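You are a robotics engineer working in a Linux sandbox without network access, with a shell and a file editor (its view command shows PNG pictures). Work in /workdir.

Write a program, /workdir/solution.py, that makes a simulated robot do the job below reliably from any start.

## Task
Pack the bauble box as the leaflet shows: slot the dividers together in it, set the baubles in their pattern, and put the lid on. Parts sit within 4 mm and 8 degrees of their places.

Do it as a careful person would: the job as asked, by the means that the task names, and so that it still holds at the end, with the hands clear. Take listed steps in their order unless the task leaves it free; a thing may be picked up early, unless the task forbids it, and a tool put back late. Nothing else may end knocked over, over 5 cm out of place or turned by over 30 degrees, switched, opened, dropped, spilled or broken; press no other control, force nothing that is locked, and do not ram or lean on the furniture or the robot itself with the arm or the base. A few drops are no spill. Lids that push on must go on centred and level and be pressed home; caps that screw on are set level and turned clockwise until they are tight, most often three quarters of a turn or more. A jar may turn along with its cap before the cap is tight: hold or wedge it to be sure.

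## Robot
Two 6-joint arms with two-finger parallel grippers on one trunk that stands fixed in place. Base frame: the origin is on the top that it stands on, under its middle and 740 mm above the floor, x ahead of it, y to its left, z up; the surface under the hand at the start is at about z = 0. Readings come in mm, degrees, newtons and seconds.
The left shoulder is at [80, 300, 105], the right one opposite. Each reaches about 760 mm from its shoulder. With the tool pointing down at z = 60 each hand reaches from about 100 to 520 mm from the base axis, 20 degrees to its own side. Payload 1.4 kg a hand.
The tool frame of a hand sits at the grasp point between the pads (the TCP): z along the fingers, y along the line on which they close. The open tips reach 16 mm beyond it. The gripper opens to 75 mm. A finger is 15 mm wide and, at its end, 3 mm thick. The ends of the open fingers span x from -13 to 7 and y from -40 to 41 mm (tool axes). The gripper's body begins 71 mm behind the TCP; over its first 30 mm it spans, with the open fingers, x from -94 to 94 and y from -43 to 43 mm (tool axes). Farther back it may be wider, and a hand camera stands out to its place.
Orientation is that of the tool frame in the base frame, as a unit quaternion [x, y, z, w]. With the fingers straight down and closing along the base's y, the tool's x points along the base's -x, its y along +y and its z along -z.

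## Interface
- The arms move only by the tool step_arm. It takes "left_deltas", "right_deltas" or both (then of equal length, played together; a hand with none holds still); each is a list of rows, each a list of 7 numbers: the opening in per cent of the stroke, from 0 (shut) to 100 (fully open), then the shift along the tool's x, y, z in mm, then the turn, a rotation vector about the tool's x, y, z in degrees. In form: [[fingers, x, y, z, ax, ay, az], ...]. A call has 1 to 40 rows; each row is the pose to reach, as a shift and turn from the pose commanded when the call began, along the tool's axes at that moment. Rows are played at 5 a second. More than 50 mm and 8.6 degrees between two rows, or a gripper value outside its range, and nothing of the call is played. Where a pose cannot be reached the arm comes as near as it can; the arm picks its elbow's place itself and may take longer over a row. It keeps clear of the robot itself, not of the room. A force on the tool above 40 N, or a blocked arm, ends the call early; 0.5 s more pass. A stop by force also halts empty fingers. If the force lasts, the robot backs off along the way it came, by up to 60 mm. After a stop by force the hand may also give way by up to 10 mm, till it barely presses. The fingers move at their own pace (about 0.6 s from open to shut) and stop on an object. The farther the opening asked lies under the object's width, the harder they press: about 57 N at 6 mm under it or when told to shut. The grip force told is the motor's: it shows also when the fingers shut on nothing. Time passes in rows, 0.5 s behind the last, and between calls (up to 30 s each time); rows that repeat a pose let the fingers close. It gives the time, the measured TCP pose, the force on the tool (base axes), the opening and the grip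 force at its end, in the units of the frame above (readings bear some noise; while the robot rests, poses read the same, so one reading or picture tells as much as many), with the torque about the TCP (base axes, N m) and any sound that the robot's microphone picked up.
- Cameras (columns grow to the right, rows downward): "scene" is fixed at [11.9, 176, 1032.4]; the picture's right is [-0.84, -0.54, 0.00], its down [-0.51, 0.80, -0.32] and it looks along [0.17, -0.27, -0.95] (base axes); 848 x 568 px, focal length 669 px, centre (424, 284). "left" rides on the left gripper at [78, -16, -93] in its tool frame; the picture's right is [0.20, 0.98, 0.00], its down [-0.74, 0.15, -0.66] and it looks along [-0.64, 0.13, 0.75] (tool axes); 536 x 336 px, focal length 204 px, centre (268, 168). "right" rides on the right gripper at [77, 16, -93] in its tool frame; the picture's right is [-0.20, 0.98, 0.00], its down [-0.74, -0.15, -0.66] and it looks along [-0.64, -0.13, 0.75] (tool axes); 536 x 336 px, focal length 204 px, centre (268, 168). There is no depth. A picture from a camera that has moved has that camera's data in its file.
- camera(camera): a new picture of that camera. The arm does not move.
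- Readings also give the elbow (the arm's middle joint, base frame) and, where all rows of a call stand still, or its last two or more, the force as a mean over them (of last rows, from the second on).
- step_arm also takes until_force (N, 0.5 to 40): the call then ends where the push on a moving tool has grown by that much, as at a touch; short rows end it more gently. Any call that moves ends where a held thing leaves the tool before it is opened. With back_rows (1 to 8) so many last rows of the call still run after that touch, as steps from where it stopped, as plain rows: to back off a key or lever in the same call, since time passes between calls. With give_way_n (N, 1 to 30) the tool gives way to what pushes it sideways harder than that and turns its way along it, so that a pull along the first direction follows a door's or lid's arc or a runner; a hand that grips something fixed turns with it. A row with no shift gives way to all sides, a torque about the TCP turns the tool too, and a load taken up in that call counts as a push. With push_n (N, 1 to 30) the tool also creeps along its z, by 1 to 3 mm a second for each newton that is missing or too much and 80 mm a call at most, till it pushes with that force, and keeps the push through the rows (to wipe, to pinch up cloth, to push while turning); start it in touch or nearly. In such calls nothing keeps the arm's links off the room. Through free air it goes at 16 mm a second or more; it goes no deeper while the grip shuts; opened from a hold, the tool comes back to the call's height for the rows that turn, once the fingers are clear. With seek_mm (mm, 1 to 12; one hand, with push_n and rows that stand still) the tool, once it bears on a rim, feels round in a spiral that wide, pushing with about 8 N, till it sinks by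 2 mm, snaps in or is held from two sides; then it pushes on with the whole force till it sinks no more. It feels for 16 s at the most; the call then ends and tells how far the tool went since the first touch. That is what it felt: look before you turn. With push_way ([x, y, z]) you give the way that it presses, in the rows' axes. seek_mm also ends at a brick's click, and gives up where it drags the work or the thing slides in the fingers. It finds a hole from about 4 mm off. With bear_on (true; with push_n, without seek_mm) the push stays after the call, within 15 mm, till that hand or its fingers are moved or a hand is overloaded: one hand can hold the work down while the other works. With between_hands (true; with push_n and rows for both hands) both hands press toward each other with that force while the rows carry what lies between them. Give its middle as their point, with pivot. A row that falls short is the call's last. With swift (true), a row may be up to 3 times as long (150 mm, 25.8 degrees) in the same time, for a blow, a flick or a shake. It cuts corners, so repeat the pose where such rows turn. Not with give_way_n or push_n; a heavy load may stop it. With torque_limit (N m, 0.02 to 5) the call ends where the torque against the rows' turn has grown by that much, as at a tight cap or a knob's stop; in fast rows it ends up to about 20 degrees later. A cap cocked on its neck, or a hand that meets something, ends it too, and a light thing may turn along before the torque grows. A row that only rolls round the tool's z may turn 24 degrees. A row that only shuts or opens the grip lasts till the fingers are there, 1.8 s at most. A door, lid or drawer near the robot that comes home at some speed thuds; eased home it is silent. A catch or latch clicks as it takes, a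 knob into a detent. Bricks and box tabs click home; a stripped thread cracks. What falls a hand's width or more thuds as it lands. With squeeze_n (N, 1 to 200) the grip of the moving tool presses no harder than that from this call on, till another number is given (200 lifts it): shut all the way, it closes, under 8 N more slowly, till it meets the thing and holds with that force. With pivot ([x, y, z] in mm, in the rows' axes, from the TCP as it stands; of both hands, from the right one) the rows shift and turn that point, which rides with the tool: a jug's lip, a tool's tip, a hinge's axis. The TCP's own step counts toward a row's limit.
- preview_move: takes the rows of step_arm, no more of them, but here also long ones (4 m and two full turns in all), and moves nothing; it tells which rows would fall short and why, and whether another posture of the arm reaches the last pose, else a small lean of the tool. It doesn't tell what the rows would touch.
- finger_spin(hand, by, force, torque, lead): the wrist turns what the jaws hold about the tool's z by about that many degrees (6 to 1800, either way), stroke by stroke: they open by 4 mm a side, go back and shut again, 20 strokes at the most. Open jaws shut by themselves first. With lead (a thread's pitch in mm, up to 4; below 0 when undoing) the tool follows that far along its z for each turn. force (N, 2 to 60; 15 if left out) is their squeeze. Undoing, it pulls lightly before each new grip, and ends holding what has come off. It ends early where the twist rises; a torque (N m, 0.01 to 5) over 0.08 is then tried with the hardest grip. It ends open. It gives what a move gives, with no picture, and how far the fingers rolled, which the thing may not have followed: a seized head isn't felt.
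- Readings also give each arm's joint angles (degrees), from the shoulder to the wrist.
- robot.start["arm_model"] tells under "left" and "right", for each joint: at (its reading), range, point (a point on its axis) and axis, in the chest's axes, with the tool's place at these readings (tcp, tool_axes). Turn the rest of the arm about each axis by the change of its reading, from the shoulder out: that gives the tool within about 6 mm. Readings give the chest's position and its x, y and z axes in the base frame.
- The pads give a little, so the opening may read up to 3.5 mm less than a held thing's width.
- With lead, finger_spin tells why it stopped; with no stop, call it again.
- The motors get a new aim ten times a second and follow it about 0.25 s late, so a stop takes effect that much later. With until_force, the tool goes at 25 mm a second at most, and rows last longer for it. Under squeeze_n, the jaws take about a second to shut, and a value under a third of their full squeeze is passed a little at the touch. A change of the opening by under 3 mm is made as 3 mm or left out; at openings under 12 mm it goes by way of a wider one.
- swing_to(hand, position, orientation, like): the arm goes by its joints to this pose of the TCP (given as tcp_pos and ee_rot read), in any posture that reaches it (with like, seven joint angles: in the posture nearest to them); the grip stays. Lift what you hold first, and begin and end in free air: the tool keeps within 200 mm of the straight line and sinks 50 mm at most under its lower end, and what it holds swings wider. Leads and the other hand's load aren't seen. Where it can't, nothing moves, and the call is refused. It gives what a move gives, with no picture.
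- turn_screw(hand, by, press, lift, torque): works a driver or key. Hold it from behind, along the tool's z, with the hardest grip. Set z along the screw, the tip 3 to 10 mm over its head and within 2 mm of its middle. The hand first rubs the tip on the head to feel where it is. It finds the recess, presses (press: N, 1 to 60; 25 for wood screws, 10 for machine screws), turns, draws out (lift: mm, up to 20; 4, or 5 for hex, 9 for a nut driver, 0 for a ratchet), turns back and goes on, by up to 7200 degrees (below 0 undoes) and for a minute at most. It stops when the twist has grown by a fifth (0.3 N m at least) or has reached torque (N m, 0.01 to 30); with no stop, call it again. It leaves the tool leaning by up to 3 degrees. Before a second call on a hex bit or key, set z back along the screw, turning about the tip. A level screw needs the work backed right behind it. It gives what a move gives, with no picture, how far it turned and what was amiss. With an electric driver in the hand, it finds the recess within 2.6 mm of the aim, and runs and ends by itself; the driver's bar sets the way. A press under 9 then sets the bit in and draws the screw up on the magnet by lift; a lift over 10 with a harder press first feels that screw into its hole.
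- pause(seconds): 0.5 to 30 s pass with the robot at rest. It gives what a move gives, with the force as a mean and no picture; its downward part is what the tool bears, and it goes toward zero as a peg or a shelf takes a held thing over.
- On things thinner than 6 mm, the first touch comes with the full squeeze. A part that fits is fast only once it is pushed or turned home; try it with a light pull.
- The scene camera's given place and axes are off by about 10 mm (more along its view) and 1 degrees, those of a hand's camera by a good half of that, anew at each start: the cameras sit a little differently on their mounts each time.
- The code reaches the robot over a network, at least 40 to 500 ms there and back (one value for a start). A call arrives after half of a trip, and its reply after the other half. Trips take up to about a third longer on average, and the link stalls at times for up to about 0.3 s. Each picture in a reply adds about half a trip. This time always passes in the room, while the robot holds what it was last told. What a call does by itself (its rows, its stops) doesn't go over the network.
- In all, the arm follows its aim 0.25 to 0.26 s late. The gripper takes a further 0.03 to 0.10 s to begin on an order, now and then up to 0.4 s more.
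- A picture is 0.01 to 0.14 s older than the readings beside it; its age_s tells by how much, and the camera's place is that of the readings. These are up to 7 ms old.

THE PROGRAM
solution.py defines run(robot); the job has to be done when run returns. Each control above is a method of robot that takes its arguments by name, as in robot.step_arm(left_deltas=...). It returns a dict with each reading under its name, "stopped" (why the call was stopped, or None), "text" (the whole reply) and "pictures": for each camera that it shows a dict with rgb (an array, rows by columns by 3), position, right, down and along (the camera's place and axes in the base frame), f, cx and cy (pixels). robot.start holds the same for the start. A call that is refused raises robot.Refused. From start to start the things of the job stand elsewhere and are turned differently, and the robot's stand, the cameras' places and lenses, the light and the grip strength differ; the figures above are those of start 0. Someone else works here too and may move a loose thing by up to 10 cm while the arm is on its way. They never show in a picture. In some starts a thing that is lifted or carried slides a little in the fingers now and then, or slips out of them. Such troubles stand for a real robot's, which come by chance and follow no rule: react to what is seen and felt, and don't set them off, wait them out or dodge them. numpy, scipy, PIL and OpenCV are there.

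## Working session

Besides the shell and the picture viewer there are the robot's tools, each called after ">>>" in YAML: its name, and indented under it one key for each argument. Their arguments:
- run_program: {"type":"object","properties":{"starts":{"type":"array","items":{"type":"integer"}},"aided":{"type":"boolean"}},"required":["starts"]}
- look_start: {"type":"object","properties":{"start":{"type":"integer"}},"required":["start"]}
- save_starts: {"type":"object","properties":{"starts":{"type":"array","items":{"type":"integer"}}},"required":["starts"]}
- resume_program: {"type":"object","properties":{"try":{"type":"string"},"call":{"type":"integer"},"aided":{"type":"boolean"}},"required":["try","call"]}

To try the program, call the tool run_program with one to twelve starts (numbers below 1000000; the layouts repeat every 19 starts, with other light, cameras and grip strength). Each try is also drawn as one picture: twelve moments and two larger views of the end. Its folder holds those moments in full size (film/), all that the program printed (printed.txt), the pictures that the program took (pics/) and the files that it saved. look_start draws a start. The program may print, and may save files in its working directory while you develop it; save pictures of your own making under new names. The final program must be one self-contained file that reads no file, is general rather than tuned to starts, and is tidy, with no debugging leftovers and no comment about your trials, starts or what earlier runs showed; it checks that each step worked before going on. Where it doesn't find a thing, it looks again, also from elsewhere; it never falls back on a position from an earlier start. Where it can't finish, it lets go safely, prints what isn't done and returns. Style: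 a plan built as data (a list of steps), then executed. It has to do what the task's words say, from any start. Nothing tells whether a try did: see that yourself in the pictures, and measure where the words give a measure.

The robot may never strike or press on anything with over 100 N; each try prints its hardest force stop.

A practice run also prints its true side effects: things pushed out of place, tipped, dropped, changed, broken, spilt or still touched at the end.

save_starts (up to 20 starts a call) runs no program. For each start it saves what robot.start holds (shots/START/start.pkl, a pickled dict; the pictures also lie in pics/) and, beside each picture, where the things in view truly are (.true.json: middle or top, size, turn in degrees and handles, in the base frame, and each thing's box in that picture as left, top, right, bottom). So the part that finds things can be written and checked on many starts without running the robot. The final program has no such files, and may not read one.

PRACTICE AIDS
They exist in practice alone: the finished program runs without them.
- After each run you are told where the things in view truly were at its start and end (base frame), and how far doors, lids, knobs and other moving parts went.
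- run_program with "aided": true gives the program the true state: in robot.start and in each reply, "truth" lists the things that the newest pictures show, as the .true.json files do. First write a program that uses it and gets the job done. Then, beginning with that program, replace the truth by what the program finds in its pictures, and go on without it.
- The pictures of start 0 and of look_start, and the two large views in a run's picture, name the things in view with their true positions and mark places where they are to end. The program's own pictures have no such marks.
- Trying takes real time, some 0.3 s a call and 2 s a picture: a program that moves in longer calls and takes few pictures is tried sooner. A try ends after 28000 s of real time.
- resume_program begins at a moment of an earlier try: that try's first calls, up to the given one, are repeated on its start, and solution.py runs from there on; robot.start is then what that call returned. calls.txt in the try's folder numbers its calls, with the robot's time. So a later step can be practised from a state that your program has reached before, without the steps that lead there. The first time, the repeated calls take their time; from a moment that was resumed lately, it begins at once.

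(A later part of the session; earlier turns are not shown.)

```bash
cd /workdir && cat src/world.py
```

```text
# What is known of the table.

PARKED = np.array([-40.0, -15.0, 100.0, 70.0, 90.0, 0.0])
ROBOT_FEET = [rod([0, 0, 0], [-20, 0, 700], 45)] + [rod([60, y, 0], [60, y, 70], 45) for y in (-300, 300)]
ROBOT_FEET += [rod([60, y - 80, 0], [60, y + 80, 0], 50) for y in (-300, 300)]
BOARD_HALF, BOARD_TO_GROOVES = (140.0, 105.0), 96.0
DIMPLES = grid((14, -48, -110), (-64, 0, 64), (IN_DIMPLE,)).T


def bump(place, width):
    """A weight for each cell of the map that falls off around a place."""
    return np.exp(-0.5 * np.sum(((MAP - np.asarray(place)[:2]) / width) ** 2, axis=2))


def levelled(pose, z=0.0):
    return flat_pose(pose[0, 3], pose[1, 3], z, yaw_of(pose))


class World:
    """The arms, and what is known of the things on the table."""

    def __init__(self, robot, parts):
        self.robot, self.calibration, self.parts = robot, Calibration(), parts
        self.arms = {side: Arm(robot, side) for side in ("left", "right")}
        self.box, self.lanes, self.boards, self.leaflet_foot, self.left_edge = None, 0.0, {}, 450.0, 580.0
        self.loose, self.packed, self.done, self.dimples, self.unread, self.disturbed = [], {}, set(), [], [], False
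        self.unseen, self.wood, self.lookouts = bump((300, 50), (170, 380)), np.zeros(MAP.shape[:2]), []
        for arm in self.arms.values():
            arm.fellow = self.arms["left" if arm.side == "right" else "right"]
            self.calibration.enrol(arm)
            self.calibration.see_tips(arm, View(robot.start["pictures"][arm.side], arm.balance, arm.opening))

    def fixtures(self):
        """The table, the leaflet's slope, the walls behind and beside the table, and the robot's own feet."""
        return [block(frame(None, [300, 0, -100]), (900, 900), 100),
                block(frame(ry(18), [self.leaflet_foot + 10, 100, 0]), (10, 900), 290),
                block(frame(None, [self.leaflet_foot + 290, 0, 0]), (100, 900), 900),
                block(frame(None, [300, self.left_edge + 85, 0]), (900, 100), 900),
                *ROBOT_FEET]

    def overhead(self, arm):
        """What an arm keeps clear of on its way above the table."""
        return Solids(self.fixtures() + [block(frame(), (900, 900), ALL_BELOW)] + arm.fellow.solids(arm.fellow.joints))

    def around(self, without=None, extra=()):
        """What a hand keeps clear of down among the things."""
        items = self.fixtures() + [block(board, BOARD_HALF, BOARD_TOP) for board in self.boards.values()] + list(extra)
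        items += [(self.box @ frame(None, (low + high) / 2), (high - low) / 2, 0.0)
                  for low, high in np.array(wall_blocks())]
        items += [solid for thing in self.loose if thing is not without for solid in thing.solids(thing.pose)]
        items += [solid for step, thing in self.packed.items() if thing is not without
                  for solid in thing.solids(self.box @ step.place)]
        return Solids(items)

    def beside(self, arm, without=None):
        """The same, with the other arm parked."""
        return self.around(without, arm.fellow.solids(PARKED))

    def hider(self, view):
        """A test for the points that the box's walls or its dividers hide in a picture."""
        blocks, back = wall_blocks(), inverse(self.box)
        for step in self.packed:
            if step.kind is Divider:
                corners = apply(step.place, Divider.CORNERS)
                blocks.append([corners.min(axis=0), corners.max(axis=0)])
        return lambda points: shadowed(apply(back, points), apply(back, view.pose[:3, 3]), blocks)

    def in_box(self, place):
        return np.abs(apply(inverse(self.box), place)[:2]).max() < BOX_INNER

    def lies_at(self, thing, step):
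        return np.linalg.norm(thing.place - apply(self.box, step.place[:3, 3])) < 15.0

    def held(self):
        """The grasp of the hand that holds a part, if one does."""
        return self.arms["left"].held or self.arms["right"].held

    def rest_height(self, place):
        """How high the centre of a bauble lies that rests at a place."""
        if self.in_box(place):
            return IN_BOX
        if any(np.linalg.norm(dimple[:2] - place[:2]) < 12 for dimple in self.dimples):
            return IN_DIMPLE
        on_board = any((np.abs(apply(inverse(board), place)[:2]) < BOARD_HALF).all() for board in self.boards.values())
        return BOARD_TOP + BALL if on_board else ON_TABLE

    def park(self, arm):
        if np.abs(arm.joints - PARKED).max() > 5.0:
            arm.go(PARKED, self.overhead(arm))

    def go(self, arm, goal, **options):
        """Takes an arm through free air, with the other one out of its way."""
        self.park(arm.fellow)
        arm.go(goal, self.overhead(arm), **options)

    def look_at(self, target, distances, sights=(-UP,), earlier=(), rays=(15, 24)):
        """Pictures a target along one of the sights, as nearly as may be, and not along the earlier ones."""
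        options, apart = [], 12.0 if self.in_box(target) else 32.0
        for arm in [self.held().arm] if self.held() else self.arms.values():
            solids = Solids(self.fixtures() + [block(frame(), (900, 900), ALL_BELOW)] + arm.fellow.solids(PARKED))
            q, sight, distance = viewpoints(arm, target, solids, distances, rays)
            cost = 0.5 * angle_between(sight[:, None], np.array(sights)).min(axis=1) + 0.15 * distance
            cost += 3.0 * (travel(arm.joints, q) + travel(arm.fellow.joints, PARKED))
            for old in earlier:
                cost += 1.2 * np.maximum(apart - angle_between(sight, old), 0.0)
            options += [(cost.min(), arm.side, q[np.argmin(cost)])] if len(q) else []
        if not options:
            raise Failure("no camera can get a view of that place")
        _, side, goal = min(options)
        self.go(self.arms[side], goal)
        view = self.arms[side].look()
        view.sight = unit(target - view.pose[:3, 3])
        return view

    def circle_box(self, arm):
        """Pictures the box from postures that differ, until the arm's errors are known; gives the views."""
        views, done, lost = [], [], self.box is None
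        places = itertools.cycle([(320, 60), (300, 200), (300, -100), (200, 60), (400, 60)])
        for distance in (380, 200, 300, 220, 260, 200, 330, 240, 300, 200, 280, 340):
            if self.calibration.knows(arm):
                break
            self.park(arm.fellow)
            target = np.r_[next(places), BOX_HEIGHT] if lost else self.box[:3, 3] + BOX_HEIGHT * UP
            distances = [380] if lost else [distance, distance + 90]
            q, sight, _ = viewpoints(arm, target, self.overhead(arm), distances, [20])
            if not len(q):
                continue
            novelty = np.min([np.linalg.norm((q - old) * [1, 1, 1, 0.7, 1, 0.4], axis=1) for old in done]
                             + [np.full(len(q), 55.0)], axis=0)
            done.append(q[np.argmax(novelty - 0.6 * angle_between(sight, -UP) - 6.0 * travel(arm.joints, q))])
            self.go(arm, done[-1])
            views.append(arm.look())
            self.calibration.see_tips(arm, views[-1])
            fit = find_box(views[-1], rough=True)
            lost = fit is None and (self.box is None or not lost)
            if fit is not None:
                self.calibration.see_box(arm, fit)
                self.box = levelled(arm.pose @ arm.mount @ fit.pose)
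        return views

    def calibrate(self):
        """Learns both arms' errors from views of the box, and gives the views."""
        for arm in self.arms.values():
            arm.swing(arm.joints)
        views = [view for arm in 2 * list(self.arms.values()) for view in self.circle_box(arm)]
        for arm in self.arms.values():
            if not self.calibration.knows(arm, 2, 0):
                raise Failure(f"the {arm.side} camera didn't find the box")
        for view in views:
            view.tool = view.arm.errors.tool(*view.state)
            view.pose = view.tool @ view.arm.mount
        return views

    def see_box(self, view, anywhere=True):
        """The box as this picture has it, or None; keeps track of its place and of the way that its guides run."""
        fit = fit_box(view, self.box, False, (10, 5, 3, 2), True) if self.wanted(Divider, "green") == 0 else None
        fit = fit or fit_box(view, self.box, False, (10, 5, 3, 2)) or (find_box(view) if anywhere else None)
        if fit is None:
            return None
        place = fit.place @ frame(rz(90.0 * np.round(wrap(yaw_of(self.box) - yaw_of(fit.place)) / 90.0)))
        if not self.packed:
            (red, seen), (other_red, other_seen) = (lane_redness(view, place @ frame(rz(turn))) for turn in (0, 90))
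            self.lanes = min(self.lanes, 1.0) + red / (seen + 10.0) - other_red / (other_seen + 10.0)
            if self.lanes < 0.0:
                place, self.lanes = place @ frame(rz(90)), -self.lanes
        self.box = levelled(place)
        return place

    def box_stays(self, view):
        """Whether a picture from close by still shows the box where it was."""
        fit = fit_box(view, self.box, False, (10, 5, 3, 2))
        return fit is not None and np.linalg.norm(fit.place[:3, 3] - self.box[:3, 3]) < 12.0

    def look_at_box(self, spot=(0.0, 0.0, BOX_HEIGHT), distances=(200, 240, 290), sights=(-UP,), earlier=()):
        """A picture of a spot in the box, and the box as it has it. The sights are given in the box's axes."""
        earlier, wide = list(earlier), False
        for _ in range(6):
            target = apply(self.box, spot)
            view = self.look_at(target, (330, 390) if wide else distances, sights @ self.box[:3, :3].T, earlier)
            place = self.see_box(view)
            if place is not None and not wide and np.linalg.norm(apply(place, spot) - target) < 25.0:
                self.see_cells(view, place)
                return view, place
            wide, earlier = place is None, earlier + [view.sight] * (place is None)
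        raise Failure("the box isn't to be seen")

    def see_cells(self, view, box):
        """Takes note of baubles that have fallen into the box."""
        if self.wanted(Divider, "green") == 0:
            for step in self.parts:
                if step.kind is Bauble and step not in self.packed:
                    centre = apply(box, step.place[:3, 3])
                    colour = occupant(view, centre, self.hider(view))
                    if colour and len(self.known(Bauble, colour)) < self.wanted(Bauble, colour):
                        self.take_in(Bauble(colour, frame(None, centre), 3.0))

    def lose(self, thing):
        """Forgets a part that isn't where it was; it is looked for around there."""
        self.loose = [other for other in self.loose if other is not thing]
        self.unseen += bump(thing.place, 90.0)

    def wanted(self, kind, colour):
        """How many such parts are still to be packed."""
        return sum(step.kind is kind and step.colour == colour and step not in self.packed for step in self.parts)

    def known(self, kind, colour):
        return [thing for thing in self.loose if isinstance(thing, kind) and thing.colour == colour]

    def open_ground(self, view, kind):
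        """The cells of the map on which such a loose part may be looked for in this picture."""
        spots = np.dstack([MAP, np.full(MAP.shape[:2], 24.0)])
        taken = ROBOT_FEET + [block(self.box, (BOX_HALF + 8,) * 2, 60)]
        taken += [ball(apply(lid.pose, 10 * UP), 45.0) for lid in self.known(Lid, "pink")]
        if kind is Bauble:
            taken += [block(thing.pose, (DIVIDER_HALF, 8.0), 60) for thing in self.loose if isinstance(thing, Divider)]
        if len(self.boards) == 2:
            middle = np.mean([board[1, 3] for board in self.boards.values()])
            taken.append(block(frame(None, [self.leaflet_foot + 200, middle, 0]), (200, 270), 60))
        back, eye = inverse(self.box), view.pose[:3, 3]
        hidden = shadowed(apply(back, spots.reshape(-1, 3)), apply(back, eye), wall_blocks()).reshape(MAP.shape[:2])
        free = (Solids(taken).gaps(spots) > 6.0) & (np.linalg.norm(spots - eye, axis=2) < 480)
        return free & ~hidden if kind is Bauble else free

    def see_table(self, view):
        """Keeps track of how far the table is known to reach, and of where it has been looked over."""
        table, sight = view.from_above(np.float32(view.table), 0.0)
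        rows = np.nonzero((cv2.erode(table, np.ones((3, 3), np.uint8)) > 0.9).sum(axis=0) > 15)[0]
        self.left_edge = max([self.left_edge, *MAP[0, rows, 1]])
        distance = np.linalg.norm(np.dstack([MAP, 0 * table]) - view.pose[:3, 3], axis=2)
        self.unseen *= 1.0 - 0.85 * cv2.erode(sight, np.ones((17, 17), np.uint8)) * ramp(-distance, -520, -380)
        wood = view.from_above(view.shade("wood"), BOARD_TOP)[0]
        self.wood = np.maximum(self.wood, cv2.erode(wood, np.ones((3, 3), np.uint8)))

    def note(self, view):
        """Brings what is known of the loose parts up to date with a picture. Baubles wait till the boards are known."""
        other = view.arm.fellow.solids(view.other_joints, 0.0)
        for thing in self.loose:
            if thing.missing(view, self.around(thing, other)):
                self.lose(thing)
        sorts = dict.fromkeys((step.kind, step.colour) for step in self.parts if step not in self.packed)
        for kind, colour in sorted(sorts, key=lambda sort: sort[0] is Bauble):
            if kind is Bauble and len(self.boards) < 2:
                self.unread.append(view)
                break
            for thing in kind.find(self, view, colour):
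                if Solids(other).gaps(np.linspace(thing.place, view.pose[:3, 3], 20)).min() > 0:
                    self.take_in(thing)
            if kind is Divider and not any(step.colour == colour for step in self.packed):
                self.place_board(colour)

    def take_in(self, thing):
        for old in self.known(type(thing), thing.colour):
            if isinstance(thing, Lid) or np.linalg.norm(old.place - thing.place) < 30.0:
                return old.merge(thing)
        self.loose.append(thing)

    def rested(self, sphere):
        """Sets a sighted bauble down on what lies under it; false if its outline speaks against every such place."""
        heights = np.array([IN_DIMPLE, IN_BOX, ON_TABLE, BOARD_TOP + BALL])
        heights = [z for z in heights if self.rest_height(sphere.at_height(z, 0.0)) == z and sphere.sound(z, z)]
        if heights:
            sphere.centre = sphere.at_height(min(heights, key=lambda z: abs(z - sphere.free[2])))
        return bool(heights) or (sphere.doubt < 2.0 and sphere.sound(ON_TABLE, ALL_BELOW))

    def place_board(self, colour):
        """Two dividers in their grooves tell where their board and its dimples are; the leaflet stands behind."""
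        for first, second in itertools.combinations(self.known(Divider, colour), 2):
            if np.abs(np.abs(apply(inverse(first.pose), second.place)) - [0, 48, 0]).max() < 8:
                yaw = np.mean([wrap(yaw_of(divider.pose) + 90.0, 180.0) for divider in (first, second)])
                middle = flat_pose(*(first.place + second.place)[:2] / 2, 0.0, yaw)
                self.boards[colour] = middle @ frame(None, [-BOARD_TO_GROOVES, 0, 0])
                self.leaflet_foot = max(apply(board, [158.0, 0, 0])[0] for board in self.boards.values())
                if colour == "green":
                    self.dimples = list(apply(self.boards[colour], DIMPLES))

    def inspect(self, thing):
        """Looks closely at a loose part; one that can't be made out there is forgotten."""
        earlier, seen = [], False
        for _ in range(3):
            view = self.look_at(thing.place, thing.DISTANCES, thing.sights(), earlier)
            earlier.append(view.sight)
            self.note(view)
            if thing not in self.loose:
                return False
            seen = thing.refit(self, view) or seen
            if seen and thing.sure():
                break
        if not seen:
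            self.lose(thing)
        return seen

    def search(self, enough, looks=12):
        """Looks over the table, each time where least is known of it, until enough is found."""
        for _ in range(looks):
            if enough():
                break
            for board in self.boards.values():
                self.wood *= (np.abs((MAP - board[:2, 3]) @ board[:2, :2]) > np.add(BOARD_HALF, 25.0)).any(axis=2)
            ground = (MAP[..., 0] < self.leaflet_foot + 20) & (MAP[..., 1] < self.left_edge + 60)
            weight = cv2.GaussianBlur(np.float32((self.unseen + 3.0 * self.wood) * ground), (0, 0), 20.0)
            spot = np.r_[MAP[np.unravel_index(np.argmax(weight), weight.shape)], 20.0]
            earlier = [sight for old, sight in self.lookouts if np.linalg.norm(old - spot) < 130]
            self.unseen *= 1.0 - 0.5 * bump(spot, 70.0)
            self.wood *= 1.0 - 0.5 * bump(spot, 70.0)
            try:
                view = self.look_at(spot, (270, 310, 360), [unit([0.4, 0.0, -1.0])], earlier[-3:], (20, 28))
            except Failure:
                continue
            self.lookouts.append((spot, view.sight))
            self.see_box(view, anywhere=False)
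            self.see_table(view)
            self.note(view)
        return enough()

    def all_known(self):
        sorts = {(step.kind, step.colour) for step in self.parts}
        return all(len(self.known(*sort)) >= self.wanted(*sort) for sort in sorts)

    def survey(self):
        """Finds the box, then the boards by their dividers, then the other parts."""
        views = self.calibrate()
        self.unseen = bump(self.box[:3, 3] + [40, 0, 0], (170, 330))
        for view in views:
            self.see_box(view)
            self.see_table(view)
            self.note(view)
        self.unseen = np.sqrt(self.unseen * bump(self.box[:3, 3] + [40, 0, 0], (170, 330)))
        if not self.search(lambda: len(self.boards) == 2, 20):
            raise Failure("the dividers aren't to be found")
        while self.unread:
            self.note(self.unread.pop(0))
        self.search(self.all_known, 6)
```

```bash
cd /workdir && cat src/bauble.py src/box.py src/plan.py src/solids.py
```

```text
# Seeing the baubles.

BALL, CAP_MIDDLE, CAP_RIMS = 18.0, 21.5, ((23.5, 4.5, 2.4), (18.0, 5.0, 1.6))
ON_TABLE, IN_DIMPLE, IN_BOX = 18.0, 30.0, 22.0
LOOKS = {"silver": 18.8, "gold": 18.5, "red": 18.3}


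class Sphere:
    """A ball's outline fitted in a picture; its distance comes from the outline's size.

    A silver ball mirrors the ground at its rim, so faint, sharp edges of the expected size count for it.
    """

    def __init__(self, view, guess, colour, reach=0.4, hidden=None):
        self.view, self.colour, self.mirror, radius = view, colour, colour == "silver", LOOKS[colour]
        seen = apply(inverse(view.pose), guess)
        way, size = unit(seen), radius / np.sqrt(max(seen @ seen - radius ** 2, 1.0))
        ring = rz(np.arange(0.0, 360.0, 6.0))[:, :2, 0]
        for span in (reach, 0.12):
            axes = turn_onto(way)
            pixel = way[2] ** 1.5 / (view.f * size)
            span = max(span, 2.5 * pixel)
            steps = np.linspace(1 - span, 1 + span, 2 * int(span / max(0.5 * pixel, 0.012)) + 1)
            strength, sight = self.edges(axes, size, ring, steps, pixel)
            if hidden is not None:
                sight = sight & ~hidden(guess + (radius + 0.5) * ring @ (view.pose[:3, :3] @ axes).T[:2])
                strength = strength * sight[:, None]
            shift, grown, on_edge = self.circle(strength, ring, steps, span, pixel)
            way, size = unit(axes @ np.r_[size * shift, 1.0]), size * grown
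        self.sight, self.support = sight.mean(), on_edge.sum() / max(sight.sum(), 1)
        self.ray, distance = view.pose[:3, :3] @ way, radius * np.sqrt(1 + size ** -2.0)
        self.doubt = distance * np.hypot(0.25 * pixel, 0.006) / max(self.sight * self.support, 0.1)
        self.centre = self.free = view.pose[:3, 3] + distance * self.ray
        inner = np.multiply.outer([0.15, 0.3, 0.45, 0.6, 0.75], size * ring)
        pixels = view.pixels(np.dstack([inner, np.ones(inner.shape[:2])]) @ turn_onto(way).T)
        clear, light = view.clear(pixels), sample(view.soft, pixels).min(axis=2)
        self.filled = (sample(view.shade(colour), pixels) * clear)[2::2].sum() / max(clear[2::2].sum(), 30)
        self.filled += 0.12 * self.mirror
        self.dull = self.mirror and (light * clear).max() < 1.22 * max(np.median(light), 0.76 * view.level)

    def edges(self, axes, size, ring, steps, pixel):
        """Strength of the outline along each spoke, and which spokes are in sight."""
        def spots(radii):
            flat = size * ring[:, None, :] * radii[None, :, None]
            return self.view.pixels(np.concatenate([flat, np.ones_like(flat[..., :1])], axis=2) @ axes.T)

        view, inner, outer = self.view, spots(steps - 0.8 * pixel), spots(steps + 0.8 * pixel)
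        change = (sample(view.soft, outer) - sample(view.soft, inner)) / view.level
        shade = view.shade(self.colour)
        within, beyond = sample(shade, spots(steps - 2.5 * pixel)), sample(shade, spots(steps + 2.5 * pixel))
        if self.mirror:
            slow = median_filter(change, (1, 2 * int(3.0 * pixel / (steps[1] - steps[0])) + 1, 1), mode="mirror")
            change = uniform_filter1d(change - 0.75 * slow, 3, axis=0, mode="wrap")
            strength = 4.0 * np.linalg.norm(change, axis=2) * (1.0 - 0.7 * beyond)
        else:
            strength = np.linalg.norm(change - 0.7 * change.mean(axis=2, keepdims=True), axis=2)
            strength *= (1.0 + within - beyond) * (0.3 + 0.7 * np.minimum(2 * within, 1.0))
        sight = view.clear(outer)
        return strength * sight, sight[:, len(steps) // 2]

    def circle(self, strength, ring, steps, span, pixel):
        """The circle that runs along most edges: its shift and size, and the spokes that bear it out."""
        index, pitch = np.arange(len(ring)), steps[1] - steps[0]
        shifts, sizes = (17, np.linspace(-0.1, 0.1, 3)) if self.mirror else (11, np.linspace(-0.4, 0.4, 7))
        tries = span * grid(*[np.linspace(-0.75, 0.75, shifts)] * 2, sizes).T
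        basis = np.c_[ring, np.ones(len(ring))]
        width = 2 * int(0.075 * span / pitch) + 1
        votes = cv2.dilate(np.minimum(strength, 0.2).astype(np.float32), np.ones((1, width), np.uint8))
        spots = np.rint((tries @ basis.T + span) / pitch).astype(int)
        total = (votes[index, np.clip(spots, 0, len(steps) - 1)] * (spots >= 0) * (spots < len(steps))).sum(axis=1)
        best = tries[np.argmax(total * (1 - 0.1 * np.sum(tries ** 2, axis=1) / span ** 2))]
        for window in (max(0.2 * span, 1.5 * pixel), 1.5 * pixel, 1.2 * pixel):
            near = np.abs(steps - 1 - (basis @ best)[:, None]) <= window + pitch
            peak = np.clip(np.argmax(strength * near, axis=1), 1, len(steps) - 2)
            before, top, after = (strength[index, peak + k] for k in (-1, 0, 1))
            found = steps[peak] - 1 + 0.5 * pitch * np.clip((after - before) / (2 * top - before - after + 1e-6), -1, 1)
            good = (top > 0.04) & (top >= before) & (top >= after)
            for _ in range(3):
                weight = good * np.minimum(top, 0.2) / (1 + ((found - basis @ best) / (0.5 * window)) ** 2) ** 2
                best = best + np.linalg.solve(basis.T @ (basis * weight[:, None]) + 0.01 * np.eye(3),
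                                              basis.T @ (weight * (found - basis @ best)))
        return best[:2], 1 + best[2], good & (np.abs(found - basis @ best) < max(0.7 * pixel, 0.025))

    def at_height(self, z, doubt=1.0):
        """Its centre, with the distance weighed against a known height."""
        along = (z - self.free[2]) / min(self.ray[2], -0.05)
        return self.free + self.ray * along * self.doubt ** 2 / (self.doubt ** 2 + (doubt / self.ray[2]) ** 2)

    def sound(self, low=ON_TABLE, high=IN_DIMPLE):
        """Whether this looks like a bauble that rests between these heights."""
        slack = 4.0 + 3.0 * self.doubt * abs(self.ray[2])
        return (self.sight > 0.45 and self.support > 0.55 and self.filled > 0.5 and self.doubt < 25.0
                and low - slack < self.free[2] < high + slack)


def find_spheres(view, colour, allowed=None):
    """All baubles of a colour in a picture, within the allowed cells of the map."""
    laid, sight = view.from_above(view.shade(colour), 24.0)
    distance = CELL * np.hypot(*np.meshgrid(*[np.arange(-12, 13)] * 2))
    disc, ring = np.float32(distance < 15), np.float32(np.abs(distance - 31) < 4)
    score = cv2.filter2D(laid, -1, disc / disc.sum() - 0.7 * ring / ring.sum())
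    score, found = score if allowed is None else score * allowed, []
    for _ in range(16):
        cell = np.unravel_index(np.argmax(score), score.shape)
        if score[cell] < 0.38:
            break
        score[np.linalg.norm(MAP - MAP[cell], axis=2) < 22] = 0.0
        sphere = Sphere(view, np.r_[MAP[cell], 24.0], colour)
        if sphere.sound() and not sphere.dull and all(angle_between(sphere.ray, other.ray) > 1.5 for other in found):
            found.append(sphere)
    return found


def cap_axes(count=6000):
    """Evenly spread ways that the cap of a resting bauble can point."""
    z = np.linspace(1.0, -0.58, count)
    return rz(137.508 * np.arange(count))[:, :, 0] * np.sqrt(1 - z ** 2)[:, None] + z[:, None] * UP


CAP_AXES = cap_axes()


def blurred(image, width):
    return cv2.GaussianBlur(np.float32(image), (0, 0), width)


def fine_detail(light, where):
    """How much sharp detail that runs in no one direction lies around each pixel; highlights and edges have little."""
    sharp = blurred(light, 1.0)
    for _ in range(2):
        sharp = sharp - blurred(sharp, 1.7)
    down, right = np.gradient(sharp)
    mean, directed = blurred((down ** 2 + right ** 2) * where, 5.0), (down + 1j * right) ** 2 * where
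    return np.sqrt(np.maximum(mean - 1.1 * np.hypot(blurred(directed.real, 5.0), blurred(directed.imag, 5.0)), 0.0))


def cap_evidence(sphere, reach, boxed):
    """How much the picture speaks for a cap at each of CAP_AXES: by its colour or detail, and by its two rims."""
    view, seen = sphere.view, apply(inverse(sphere.view.pose), sphere.centre)
    distance, axes = np.linalg.norm(seen), turn_onto(seen)
    spots = np.stack(np.meshgrid(*[np.arange(-34.0, 34.1, 0.5)] * 2), axis=2)
    pixels = view.pixels(np.dstack([spots, np.full(spots.shape[:2], distance)]) @ axes.T)
    radii = np.linalg.norm(spots, axis=2)
    sight = cv2.erode(np.float32(view.clear(pixels)), np.ones((7, 7), np.uint8)) * (radii < reach)
    beyond = radii - LOOKS[sphere.colour]
    yellow, warm = -sample(view.blue, pixels), sample(view.warm, pixels)
    light, golden = np.log(sample(view.grey, pixels) + 20.0), ramp(-warm, -0.8, -0.55) * ramp(warm, -0.2, -0.05)
    if sphere.colour == "gold":
        detail = fine_detail(light, sight * ramp(yellow, 0.25, 0.45) * golden)
        front = 1.3 * (detail / max(detail[beyond < 7.0].max(), 0.007)) ** 2 - 0.3 * blurred(sight, 6.0)
        back = front * ramp(beyond, -3.0, 1.0)
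    else:
        inner = ramp(yellow, *((0.15, 0.35) if sphere.colour == "red" or boxed else (0.25, 0.5))) * golden
        ground = np.percentile(yellow[np.abs(beyond - 10.0) < 3.0], 70)
        outer = ramp(yellow - max(ground, 0.1), 0.1, 0.35) * golden * (beyond > 1.0)
        lone = 1.0 - ramp(cv2.filter2D(np.float32(outer * (beyond > 9.5)), -1, disc(24)), 0.03, 0.12)
        outer = (1.6 * outer * lone - 0.15 * (beyond > 1.0)) * sight
        front, back = (cv2.filter2D(np.float32(part), -1, disc(12))
                       for part in (outer + (1.7 * inner - 0.6) * sight * (beyond <= 1.0), outer))

    def at(image, points):
        return sample(np.float32(image), (points[..., :2] * distance / (distance + points[..., 2:]) + 34.0) * 2.0)

    ways = CAP_AXES @ view.pose[:3, :3] @ axes
    facing = ramp(-ways[:, 2], -0.25, 0.15)
    evidence = facing * at(front, CAP_MIDDLE * ways) + (1.0 - facing) * at(back, CAP_MIDDLE * ways)
    across = unit(np.cross(ways, [0.0, 1.0, 0.001]))
    ring = rz(np.arange(0.0, 360.0, 18.0))[:, :2, 0] @ np.stack([across, np.cross(ways, across)], axis=1)
    along = np.exp(2j * np.angle(np.cross(ways[:, None], ring) @ [1, 1j, 0]))
    down, right = np.gradient(blurred(light, 0.7) - blurred(light, 3.0))
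    runs = (down - 1j * right) ** 2 / (down ** 2 + right ** 2 + 0.02 ** 2) * sight
    rims = sum(weight * at(blurred(part(runs), 0.8), height * ways[:, None] + radius * ring) * part(along)
               for height, radius, weight in CAP_RIMS for part in (np.real, np.imag)).mean(axis=1)
    return evidence + rims * ramp(-ways[:, 2], 0.3, 0.6) * ramp(evidence, 0.0, 0.4)


def disc(radius):
    shape = cv2.getStructuringElement(cv2.MORPH_ELLIPSE, (2 * radius + 1,) * 2).astype(np.float32)
    return shape / shape.sum()


def best_axis(evidence):
    top = evidence.max()
    near = CAP_AXES @ CAP_AXES[np.argmax(evidence)] > 0.9
    return unit(np.maximum(evidence - top + 0.1 * max(top, 0.1), 0.0) * near @ CAP_AXES)


DIMPLE = 14.0


def empty_dimple(view, guess):
    """The centre of a bauble in the dimple near the guess, if that is seen and is empty; else None."""
    spots = guess[:2] + np.stack(np.meshgrid(*[np.arange(-30.0, 31.0)] * 2, indexing="ij"), axis=2)
    pixels = view.project(np.dstack([spots, np.full(spots.shape[:2], BOARD_TOP)]))
    light = cv2.GaussianBlur(np.log(sample(view.grey, pixels) + 20.0), (0, 0), 0.8)
    wood = np.float32(sample(view.shade("wood"), pixels) * view.clear(pixels))
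    slope = np.gradient(light)[0] + 1j * np.gradient(light)[1]
    doubled = slope ** 2 / (np.abs(slope) ** 2 + 0.012 ** 2)
    offsets = np.arange(-17, 18)[:, None] + 1j * np.arange(-17, 18)
    ring = np.maximum(1.0 - np.abs(np.abs(offsets) - DIMPLE) / 1.8, 0.0)
    ring = ring / ring.sum() * np.exp(2j * np.angle(offsets))
    score = sum(cv2.filter2D(np.float32(part(doubled)), -1, np.float32(part(ring))) for part in (np.real, np.imag))
    score *= (cv2.filter2D(wood, -1, disc(17)) > 0.8) & (np.linalg.norm(spots - guess[:2], axis=2) < 6)
    return np.r_[spots[score == score.max()][0], IN_DIMPLE] if score.max() > 0.22 else None


def occupant(view, centre, hidden):
    """The colour of the bauble in a cell of the box, if the picture shows one there."""
    pixels = view.project(centre + grid(range(-9, 10, 2), range(-9, 10, 2), (0,)).T)
    sight = view.clear(pixels) & ~hidden(view.on_plane(pixels, BOX_FLOOR + 0.5))
    if sight.mean() < 0.8:
        return None
    for colour in ("red", "gold"):
        if sample(view.shade(colour), pixels)[sight].mean() > 0.5:
            return colour
    steep = angle_between(view.pose[:3, 3] - centre, UP) < 22.0
    return "silver" if steep and np.log(sample(view.top, pixels)[sight] + 10.0).std() > 0.22 else None


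# Seeing the box.

BOX_HALF, BOX_INNER, BOX_HEIGHT, BOX_FLOOR = 72.0, 69.0, 54.0, 4.0
LANE = 23.5


def top_edges(middle, height, weight):
    """Both edges of the pale tops of four walls that stand so far from the box's middle."""
    edges = []
    for turn in (0, 90, 180, 270):
        for out in (1, -1):
            x = middle + 1.5 * out
            a, b, way = np.array([[x, -66, height], [x, 66, height], [out, 0, 0]]) @ rz(turn).T
            edges.append(Edge(a, b, way, "pale", 1, weight))
    return edges


def wall_blocks():
    blocks = []
    for side in (-1, 1):
        low, high = sorted((side * BOX_INNER, side * BOX_HALF))
        blocks += [[[low, -BOX_HALF, 0], [high, BOX_HALF, BOX_HEIGHT]],
                   [[-BOX_HALF, low, 0], [BOX_HALF, high, BOX_HEIGHT]]]
    return blocks


def find_squares(view, image, z, half, band, count=3):
    """Likely poses of a level square whose border is bright in the image, best first."""
    laid, sight = view.from_above(image, z)
    laid, sight = (cv2.resize(part, None, fx=0.5, fy=0.5, interpolation=cv2.INTER_AREA) for part in (laid, sight))
    reach = int((half + band) * 0.72 / CELL) + 1
    spots = 2 * CELL * np.stack(np.meshgrid(*[np.arange(-reach, reach + 1)] * 2, indexing="ij"), axis=2)
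    yaws, scores = np.arange(0.0, 90.0, 7.5), []
    for yaw in yaws:
        beyond = np.abs(spots @ rz(yaw)[:2, :2]).max(axis=2) - half
        means = []
        for ring in (np.abs(beyond + band / 2 + 1) < band / 2, np.abs(beyond - band / 2 - 3) < band / 2):
            ring = ring.astype(np.float32) / ring.sum()
            means.append([cv2.filter2D(part, -1, ring, borderType=cv2.BORDER_CONSTANT) for part in (laid, sight)])
        (inner, inner_sight), (outer, outer_sight) = means
        scores.append((inner / (inner_sight + 0.02) - outer / (outer_sight + 0.02))
                      * np.sqrt(np.maximum(np.minimum(inner_sight, outer_sight), 0.0)))
    scores, found = np.array(scores), []
    for _ in range(count):
        turn, row, column = np.unravel_index(np.argmax(scores), scores.shape)
        if scores[turn, row, column] < 0.15:
            break
        found.append(flat_pose(*(MAP[0, 0] + CELL * (2 * np.array([row, column]) + 0.5)), z, yaws[turn]))
        scores[:, max(row - 5, 0):row + 6, max(column - 5, 0):column + 6] = 0.0
    return found


def fit_box(view, guess, rough, reaches, divided=False):
    """The box near a guess, or None. A rough view's own pose is not yet calibrated."""
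    edges, blocks = top_edges(BOX_HALF - 1.5, BOX_HEIGHT, 1.0), ()
    if divided:
        edges, blocks = edges + top_edges(LANE, BOX_FLOOR + DIVIDER_HEIGHT, 0.5), wall_blocks()
    spread = [6, 6, 10, 30, 30, 20] if rough else [0.2, 0.2, 10, 30, 30, 0.6]
    fit = Fit(view, inverse(view.pose) @ guess, edges, spread, reaches, view.covered(), blocks)
    sides = fit.hits.reshape(-1, 4, 2).sum(axis=2) >= 10
    if fit.support < (0.65 if rough else 0.55 if divided else 0.45) or fit.hits.sum() < 70:
        return None
    if sides[0].sum() < (3 if rough else 1) or not sides[:, 0::2].any() or not sides[:, 1::2].any():
        return None
    level = angle_between(fit.place[:3, 2], UP) < (12 if rough else 2.5)
    return fit if level and abs(fit.place[2, 3]) < (45 if rough else 6) else None


def find_box(view, rough=False):
    """Searches the whole picture for the box."""
    inside = np.minimum(view.shade("plain") + 0.6 * (view.shade("red") + view.shade("green") + view.shade("gold")), 1)
    fits = []
    for rise in (0, -22, 22) if rough else (0,):
        for square in find_squares(view, inside, BOX_HEIGHT + rise, BOX_HALF, 14.0):
            fits.append(fit_box(view, moved(square, -BOX_HEIGHT * UP), rough, (18, 8, 3, 2)))
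            if fits[-1] is not None and fits[-1].support > 0.7:
                return fits[-1]
    return max((fit for fit in fits if fit is not None), key=lambda fit: fit.hits.sum(), default=None)


def lane_redness(view, place):
    """How red the guides look, if they run across the x of this pose of the box; and how many were in sight."""
    x, lane, side, z = grid((-66.5, 66.5), (-LANE, LANE), (-3.5, 3.5), np.arange(10.0, 40.0, 4.0))
    points = np.c_[x, lane + side, z]
    pixels = view.project(apply(place, points))
    eye = apply(inverse(place), view.pose[:3, 3])
    sight = view.clear(pixels) & ~shadowed(points, eye, wall_blocks())
    return sample(view.shade("red"), pixels)[sight].sum(), sight.sum()


# Choosing postures.

ALL_BELOW = 64.0


def viewpoints(arm, target, solids, distances, rays, leans=(-20, 0, 20)):
    """Joint angles from which the camera has the target in view, with the way and the distance that it looks."""
    bearing = bearing_of(target - arm.chain.base)
    turn, pitch, lean, distance, ray = grid(range(-120, 121, 20), range(-20, 41, 10), leans, distances, rays)
    axes = hand_turn(bearing + turn, pitch, lean)
    sight = np.c_[-np.sin(np.radians(ray)), 0 * ray, np.cos(np.radians(ray))]
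    reach = arm.mount[:3, 3] + distance[:, None] * sight
    q = arm.chain.solve(frame(axes, target - (axes @ reach[..., None])[..., 0]))
    sight = (axes @ sight[..., None])[..., 0]
    keep = (arm.margin(q) > 3.0) & (q[:, 1] > -40.0) & (angle_between(sight, -UP) < 62.0)
    if keep.any():
        keep[keep] = arm.clearance(q[keep], solids) > 8.0
    return q[keep], sight[keep], distance[keep]


def travel(start, q):
    """About how many seconds the way between joint angles takes."""
    turns = np.abs(q - start)
    return np.maximum((turns / Arm.JOINT_PACE).max(axis=-1), (turns[..., 0] + turns[..., 5]) / 10) / 5


def effort(arm, poses, lifts, solids, opening):
    """The cost of working at each tool pose, coming down on it from so far above; infinite where that can't be done."""
    flat, lifts = poses.reshape(-1, 4, 4), np.broadcast_to(lifts, poses.shape[:-2]).ravel()
    q = np.array([arm.chain.solve(arm.above(flat, share * lifts)) for share in (0.0, 0.12, 0.25, 0.6, 1.0)])
    margin, cost = arm.margin(q).min(axis=0), np.full(len(flat), np.inf)
    keep = (margin > 1.5) & (flat[:, 2, 2] < -0.5) & (np.abs(flat[:, 2, 1]) < 0.5)
    if keep.any():
        gap = arm.clearance(q[::2, keep], solids, opening, loaded=False).min(axis=0)
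        strain = np.abs(q[0, keep, 4] - 90) / 15 + np.abs(q[0, keep, 5]) / 60 + 8 * ramp(-q[0, keep, 2], -70, -28) ** 2
        strain += 3 * ramp(np.linalg.norm((flat[keep, :3, 3] - arm.chain.base)[:, :2], axis=1), 400, 560)
        cost[keep] = np.where(gap > 0.0, 8 * ramp(-margin[keep], -10, 0) ** 2 + 20 * ramp(-gap, -7, 0) ** 2 + strain
                              + 12 * np.abs(flat[keep, 2, 1]), np.inf)
    return cost.reshape(poses.shape[:-2])


# Shapes to keep clear of.


class Solids:
    """Blocks with rounded edges, each a pose, half sizes and a radius, to keep clear of."""

    def __init__(self, items):
        poses, halves, radii = zip(*items)
        self.back, self.halves, self.radii = inverse(np.array(poses)), np.array(halves, float), np.array(radii, float)

    def gaps(self, points):
        """Distance from each point to the nearest solid."""
        flat = np.reshape(points, (-1, 3)).astype(np.float32)
        least = np.full(len(flat), np.inf, np.float32)
        low, high = flat.min(axis=0), flat.max(axis=0)
        for back, half, radius in zip(self.back, self.halves, self.radii):
            middle = np.maximum(np.abs(apply(back, (low + high) / 2)) - half, 0.0)
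            if np.linalg.norm(middle) - radius > np.linalg.norm(high - low) / 2 + 110.0:
                continue
            x, y, z = np.abs(np.float32(back[:3, :3]) @ flat.T + np.float32(back[:3, 3:])) - np.float32(half)[:, None]
            outside = np.sqrt(np.maximum(x, 0) ** 2 + np.maximum(y, 0) ** 2 + np.maximum(z, 0) ** 2)
            least = np.minimum(least, outside + np.minimum(np.maximum(np.maximum(x, y), z), 0) - np.float32(radius))
        return least.reshape(np.shape(points)[:-1])


def ball(centre, radius):
    return frame(None, centre), (0, 0, 0), radius


def rod(a, b, radius):
    a, b = np.asarray(a, float), np.asarray(b, float)
    return frame(turn_onto(b - a), (a + b) / 2), (0, 0, np.linalg.norm(b - a) / 2), radius


def block(pose, half, height):
    """A block that stands on the origin of its pose."""
    return pose @ frame(None, [0, 0, height / 2]), (half[0], half[1], height / 2), 0.0


def hand_balls(opening, sign):
    """Balls (x, y, z, radius) in the tool frame that cover the hand: its body, then its fingers."""
    body = [[x, y, -80, 16] for x in (-80, -42, -5) for y in (-50, -17, 17, 50)]
    body += [[-44, 0, -118, 36], [-44, 0, -166, 44], [82, 18 * sign, -119, 28], [42, 8 * sign, -125, 18]]
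    plate = [[4, 14, 2], [-2.5, 14, 2], [5, 7, 2], [-7.5, 7, 2], [5, -1, 2.5], [-13, -1, 2.5],
             [4, -10, 4], [-19, -10, 4], [4, -20, 5], [-27, -19, 5], [0, -32, 8], [-37, -28, 8],
             [-2, -52, 12], [-35, -50, 12], [-66, -50, 12]]
    fingers = [[x, side * (opening / 2 + radius - 0.5), z, radius] for x, z, radius in plate for side in (-1, 1)]
    return np.array(body + fingers, float)
```

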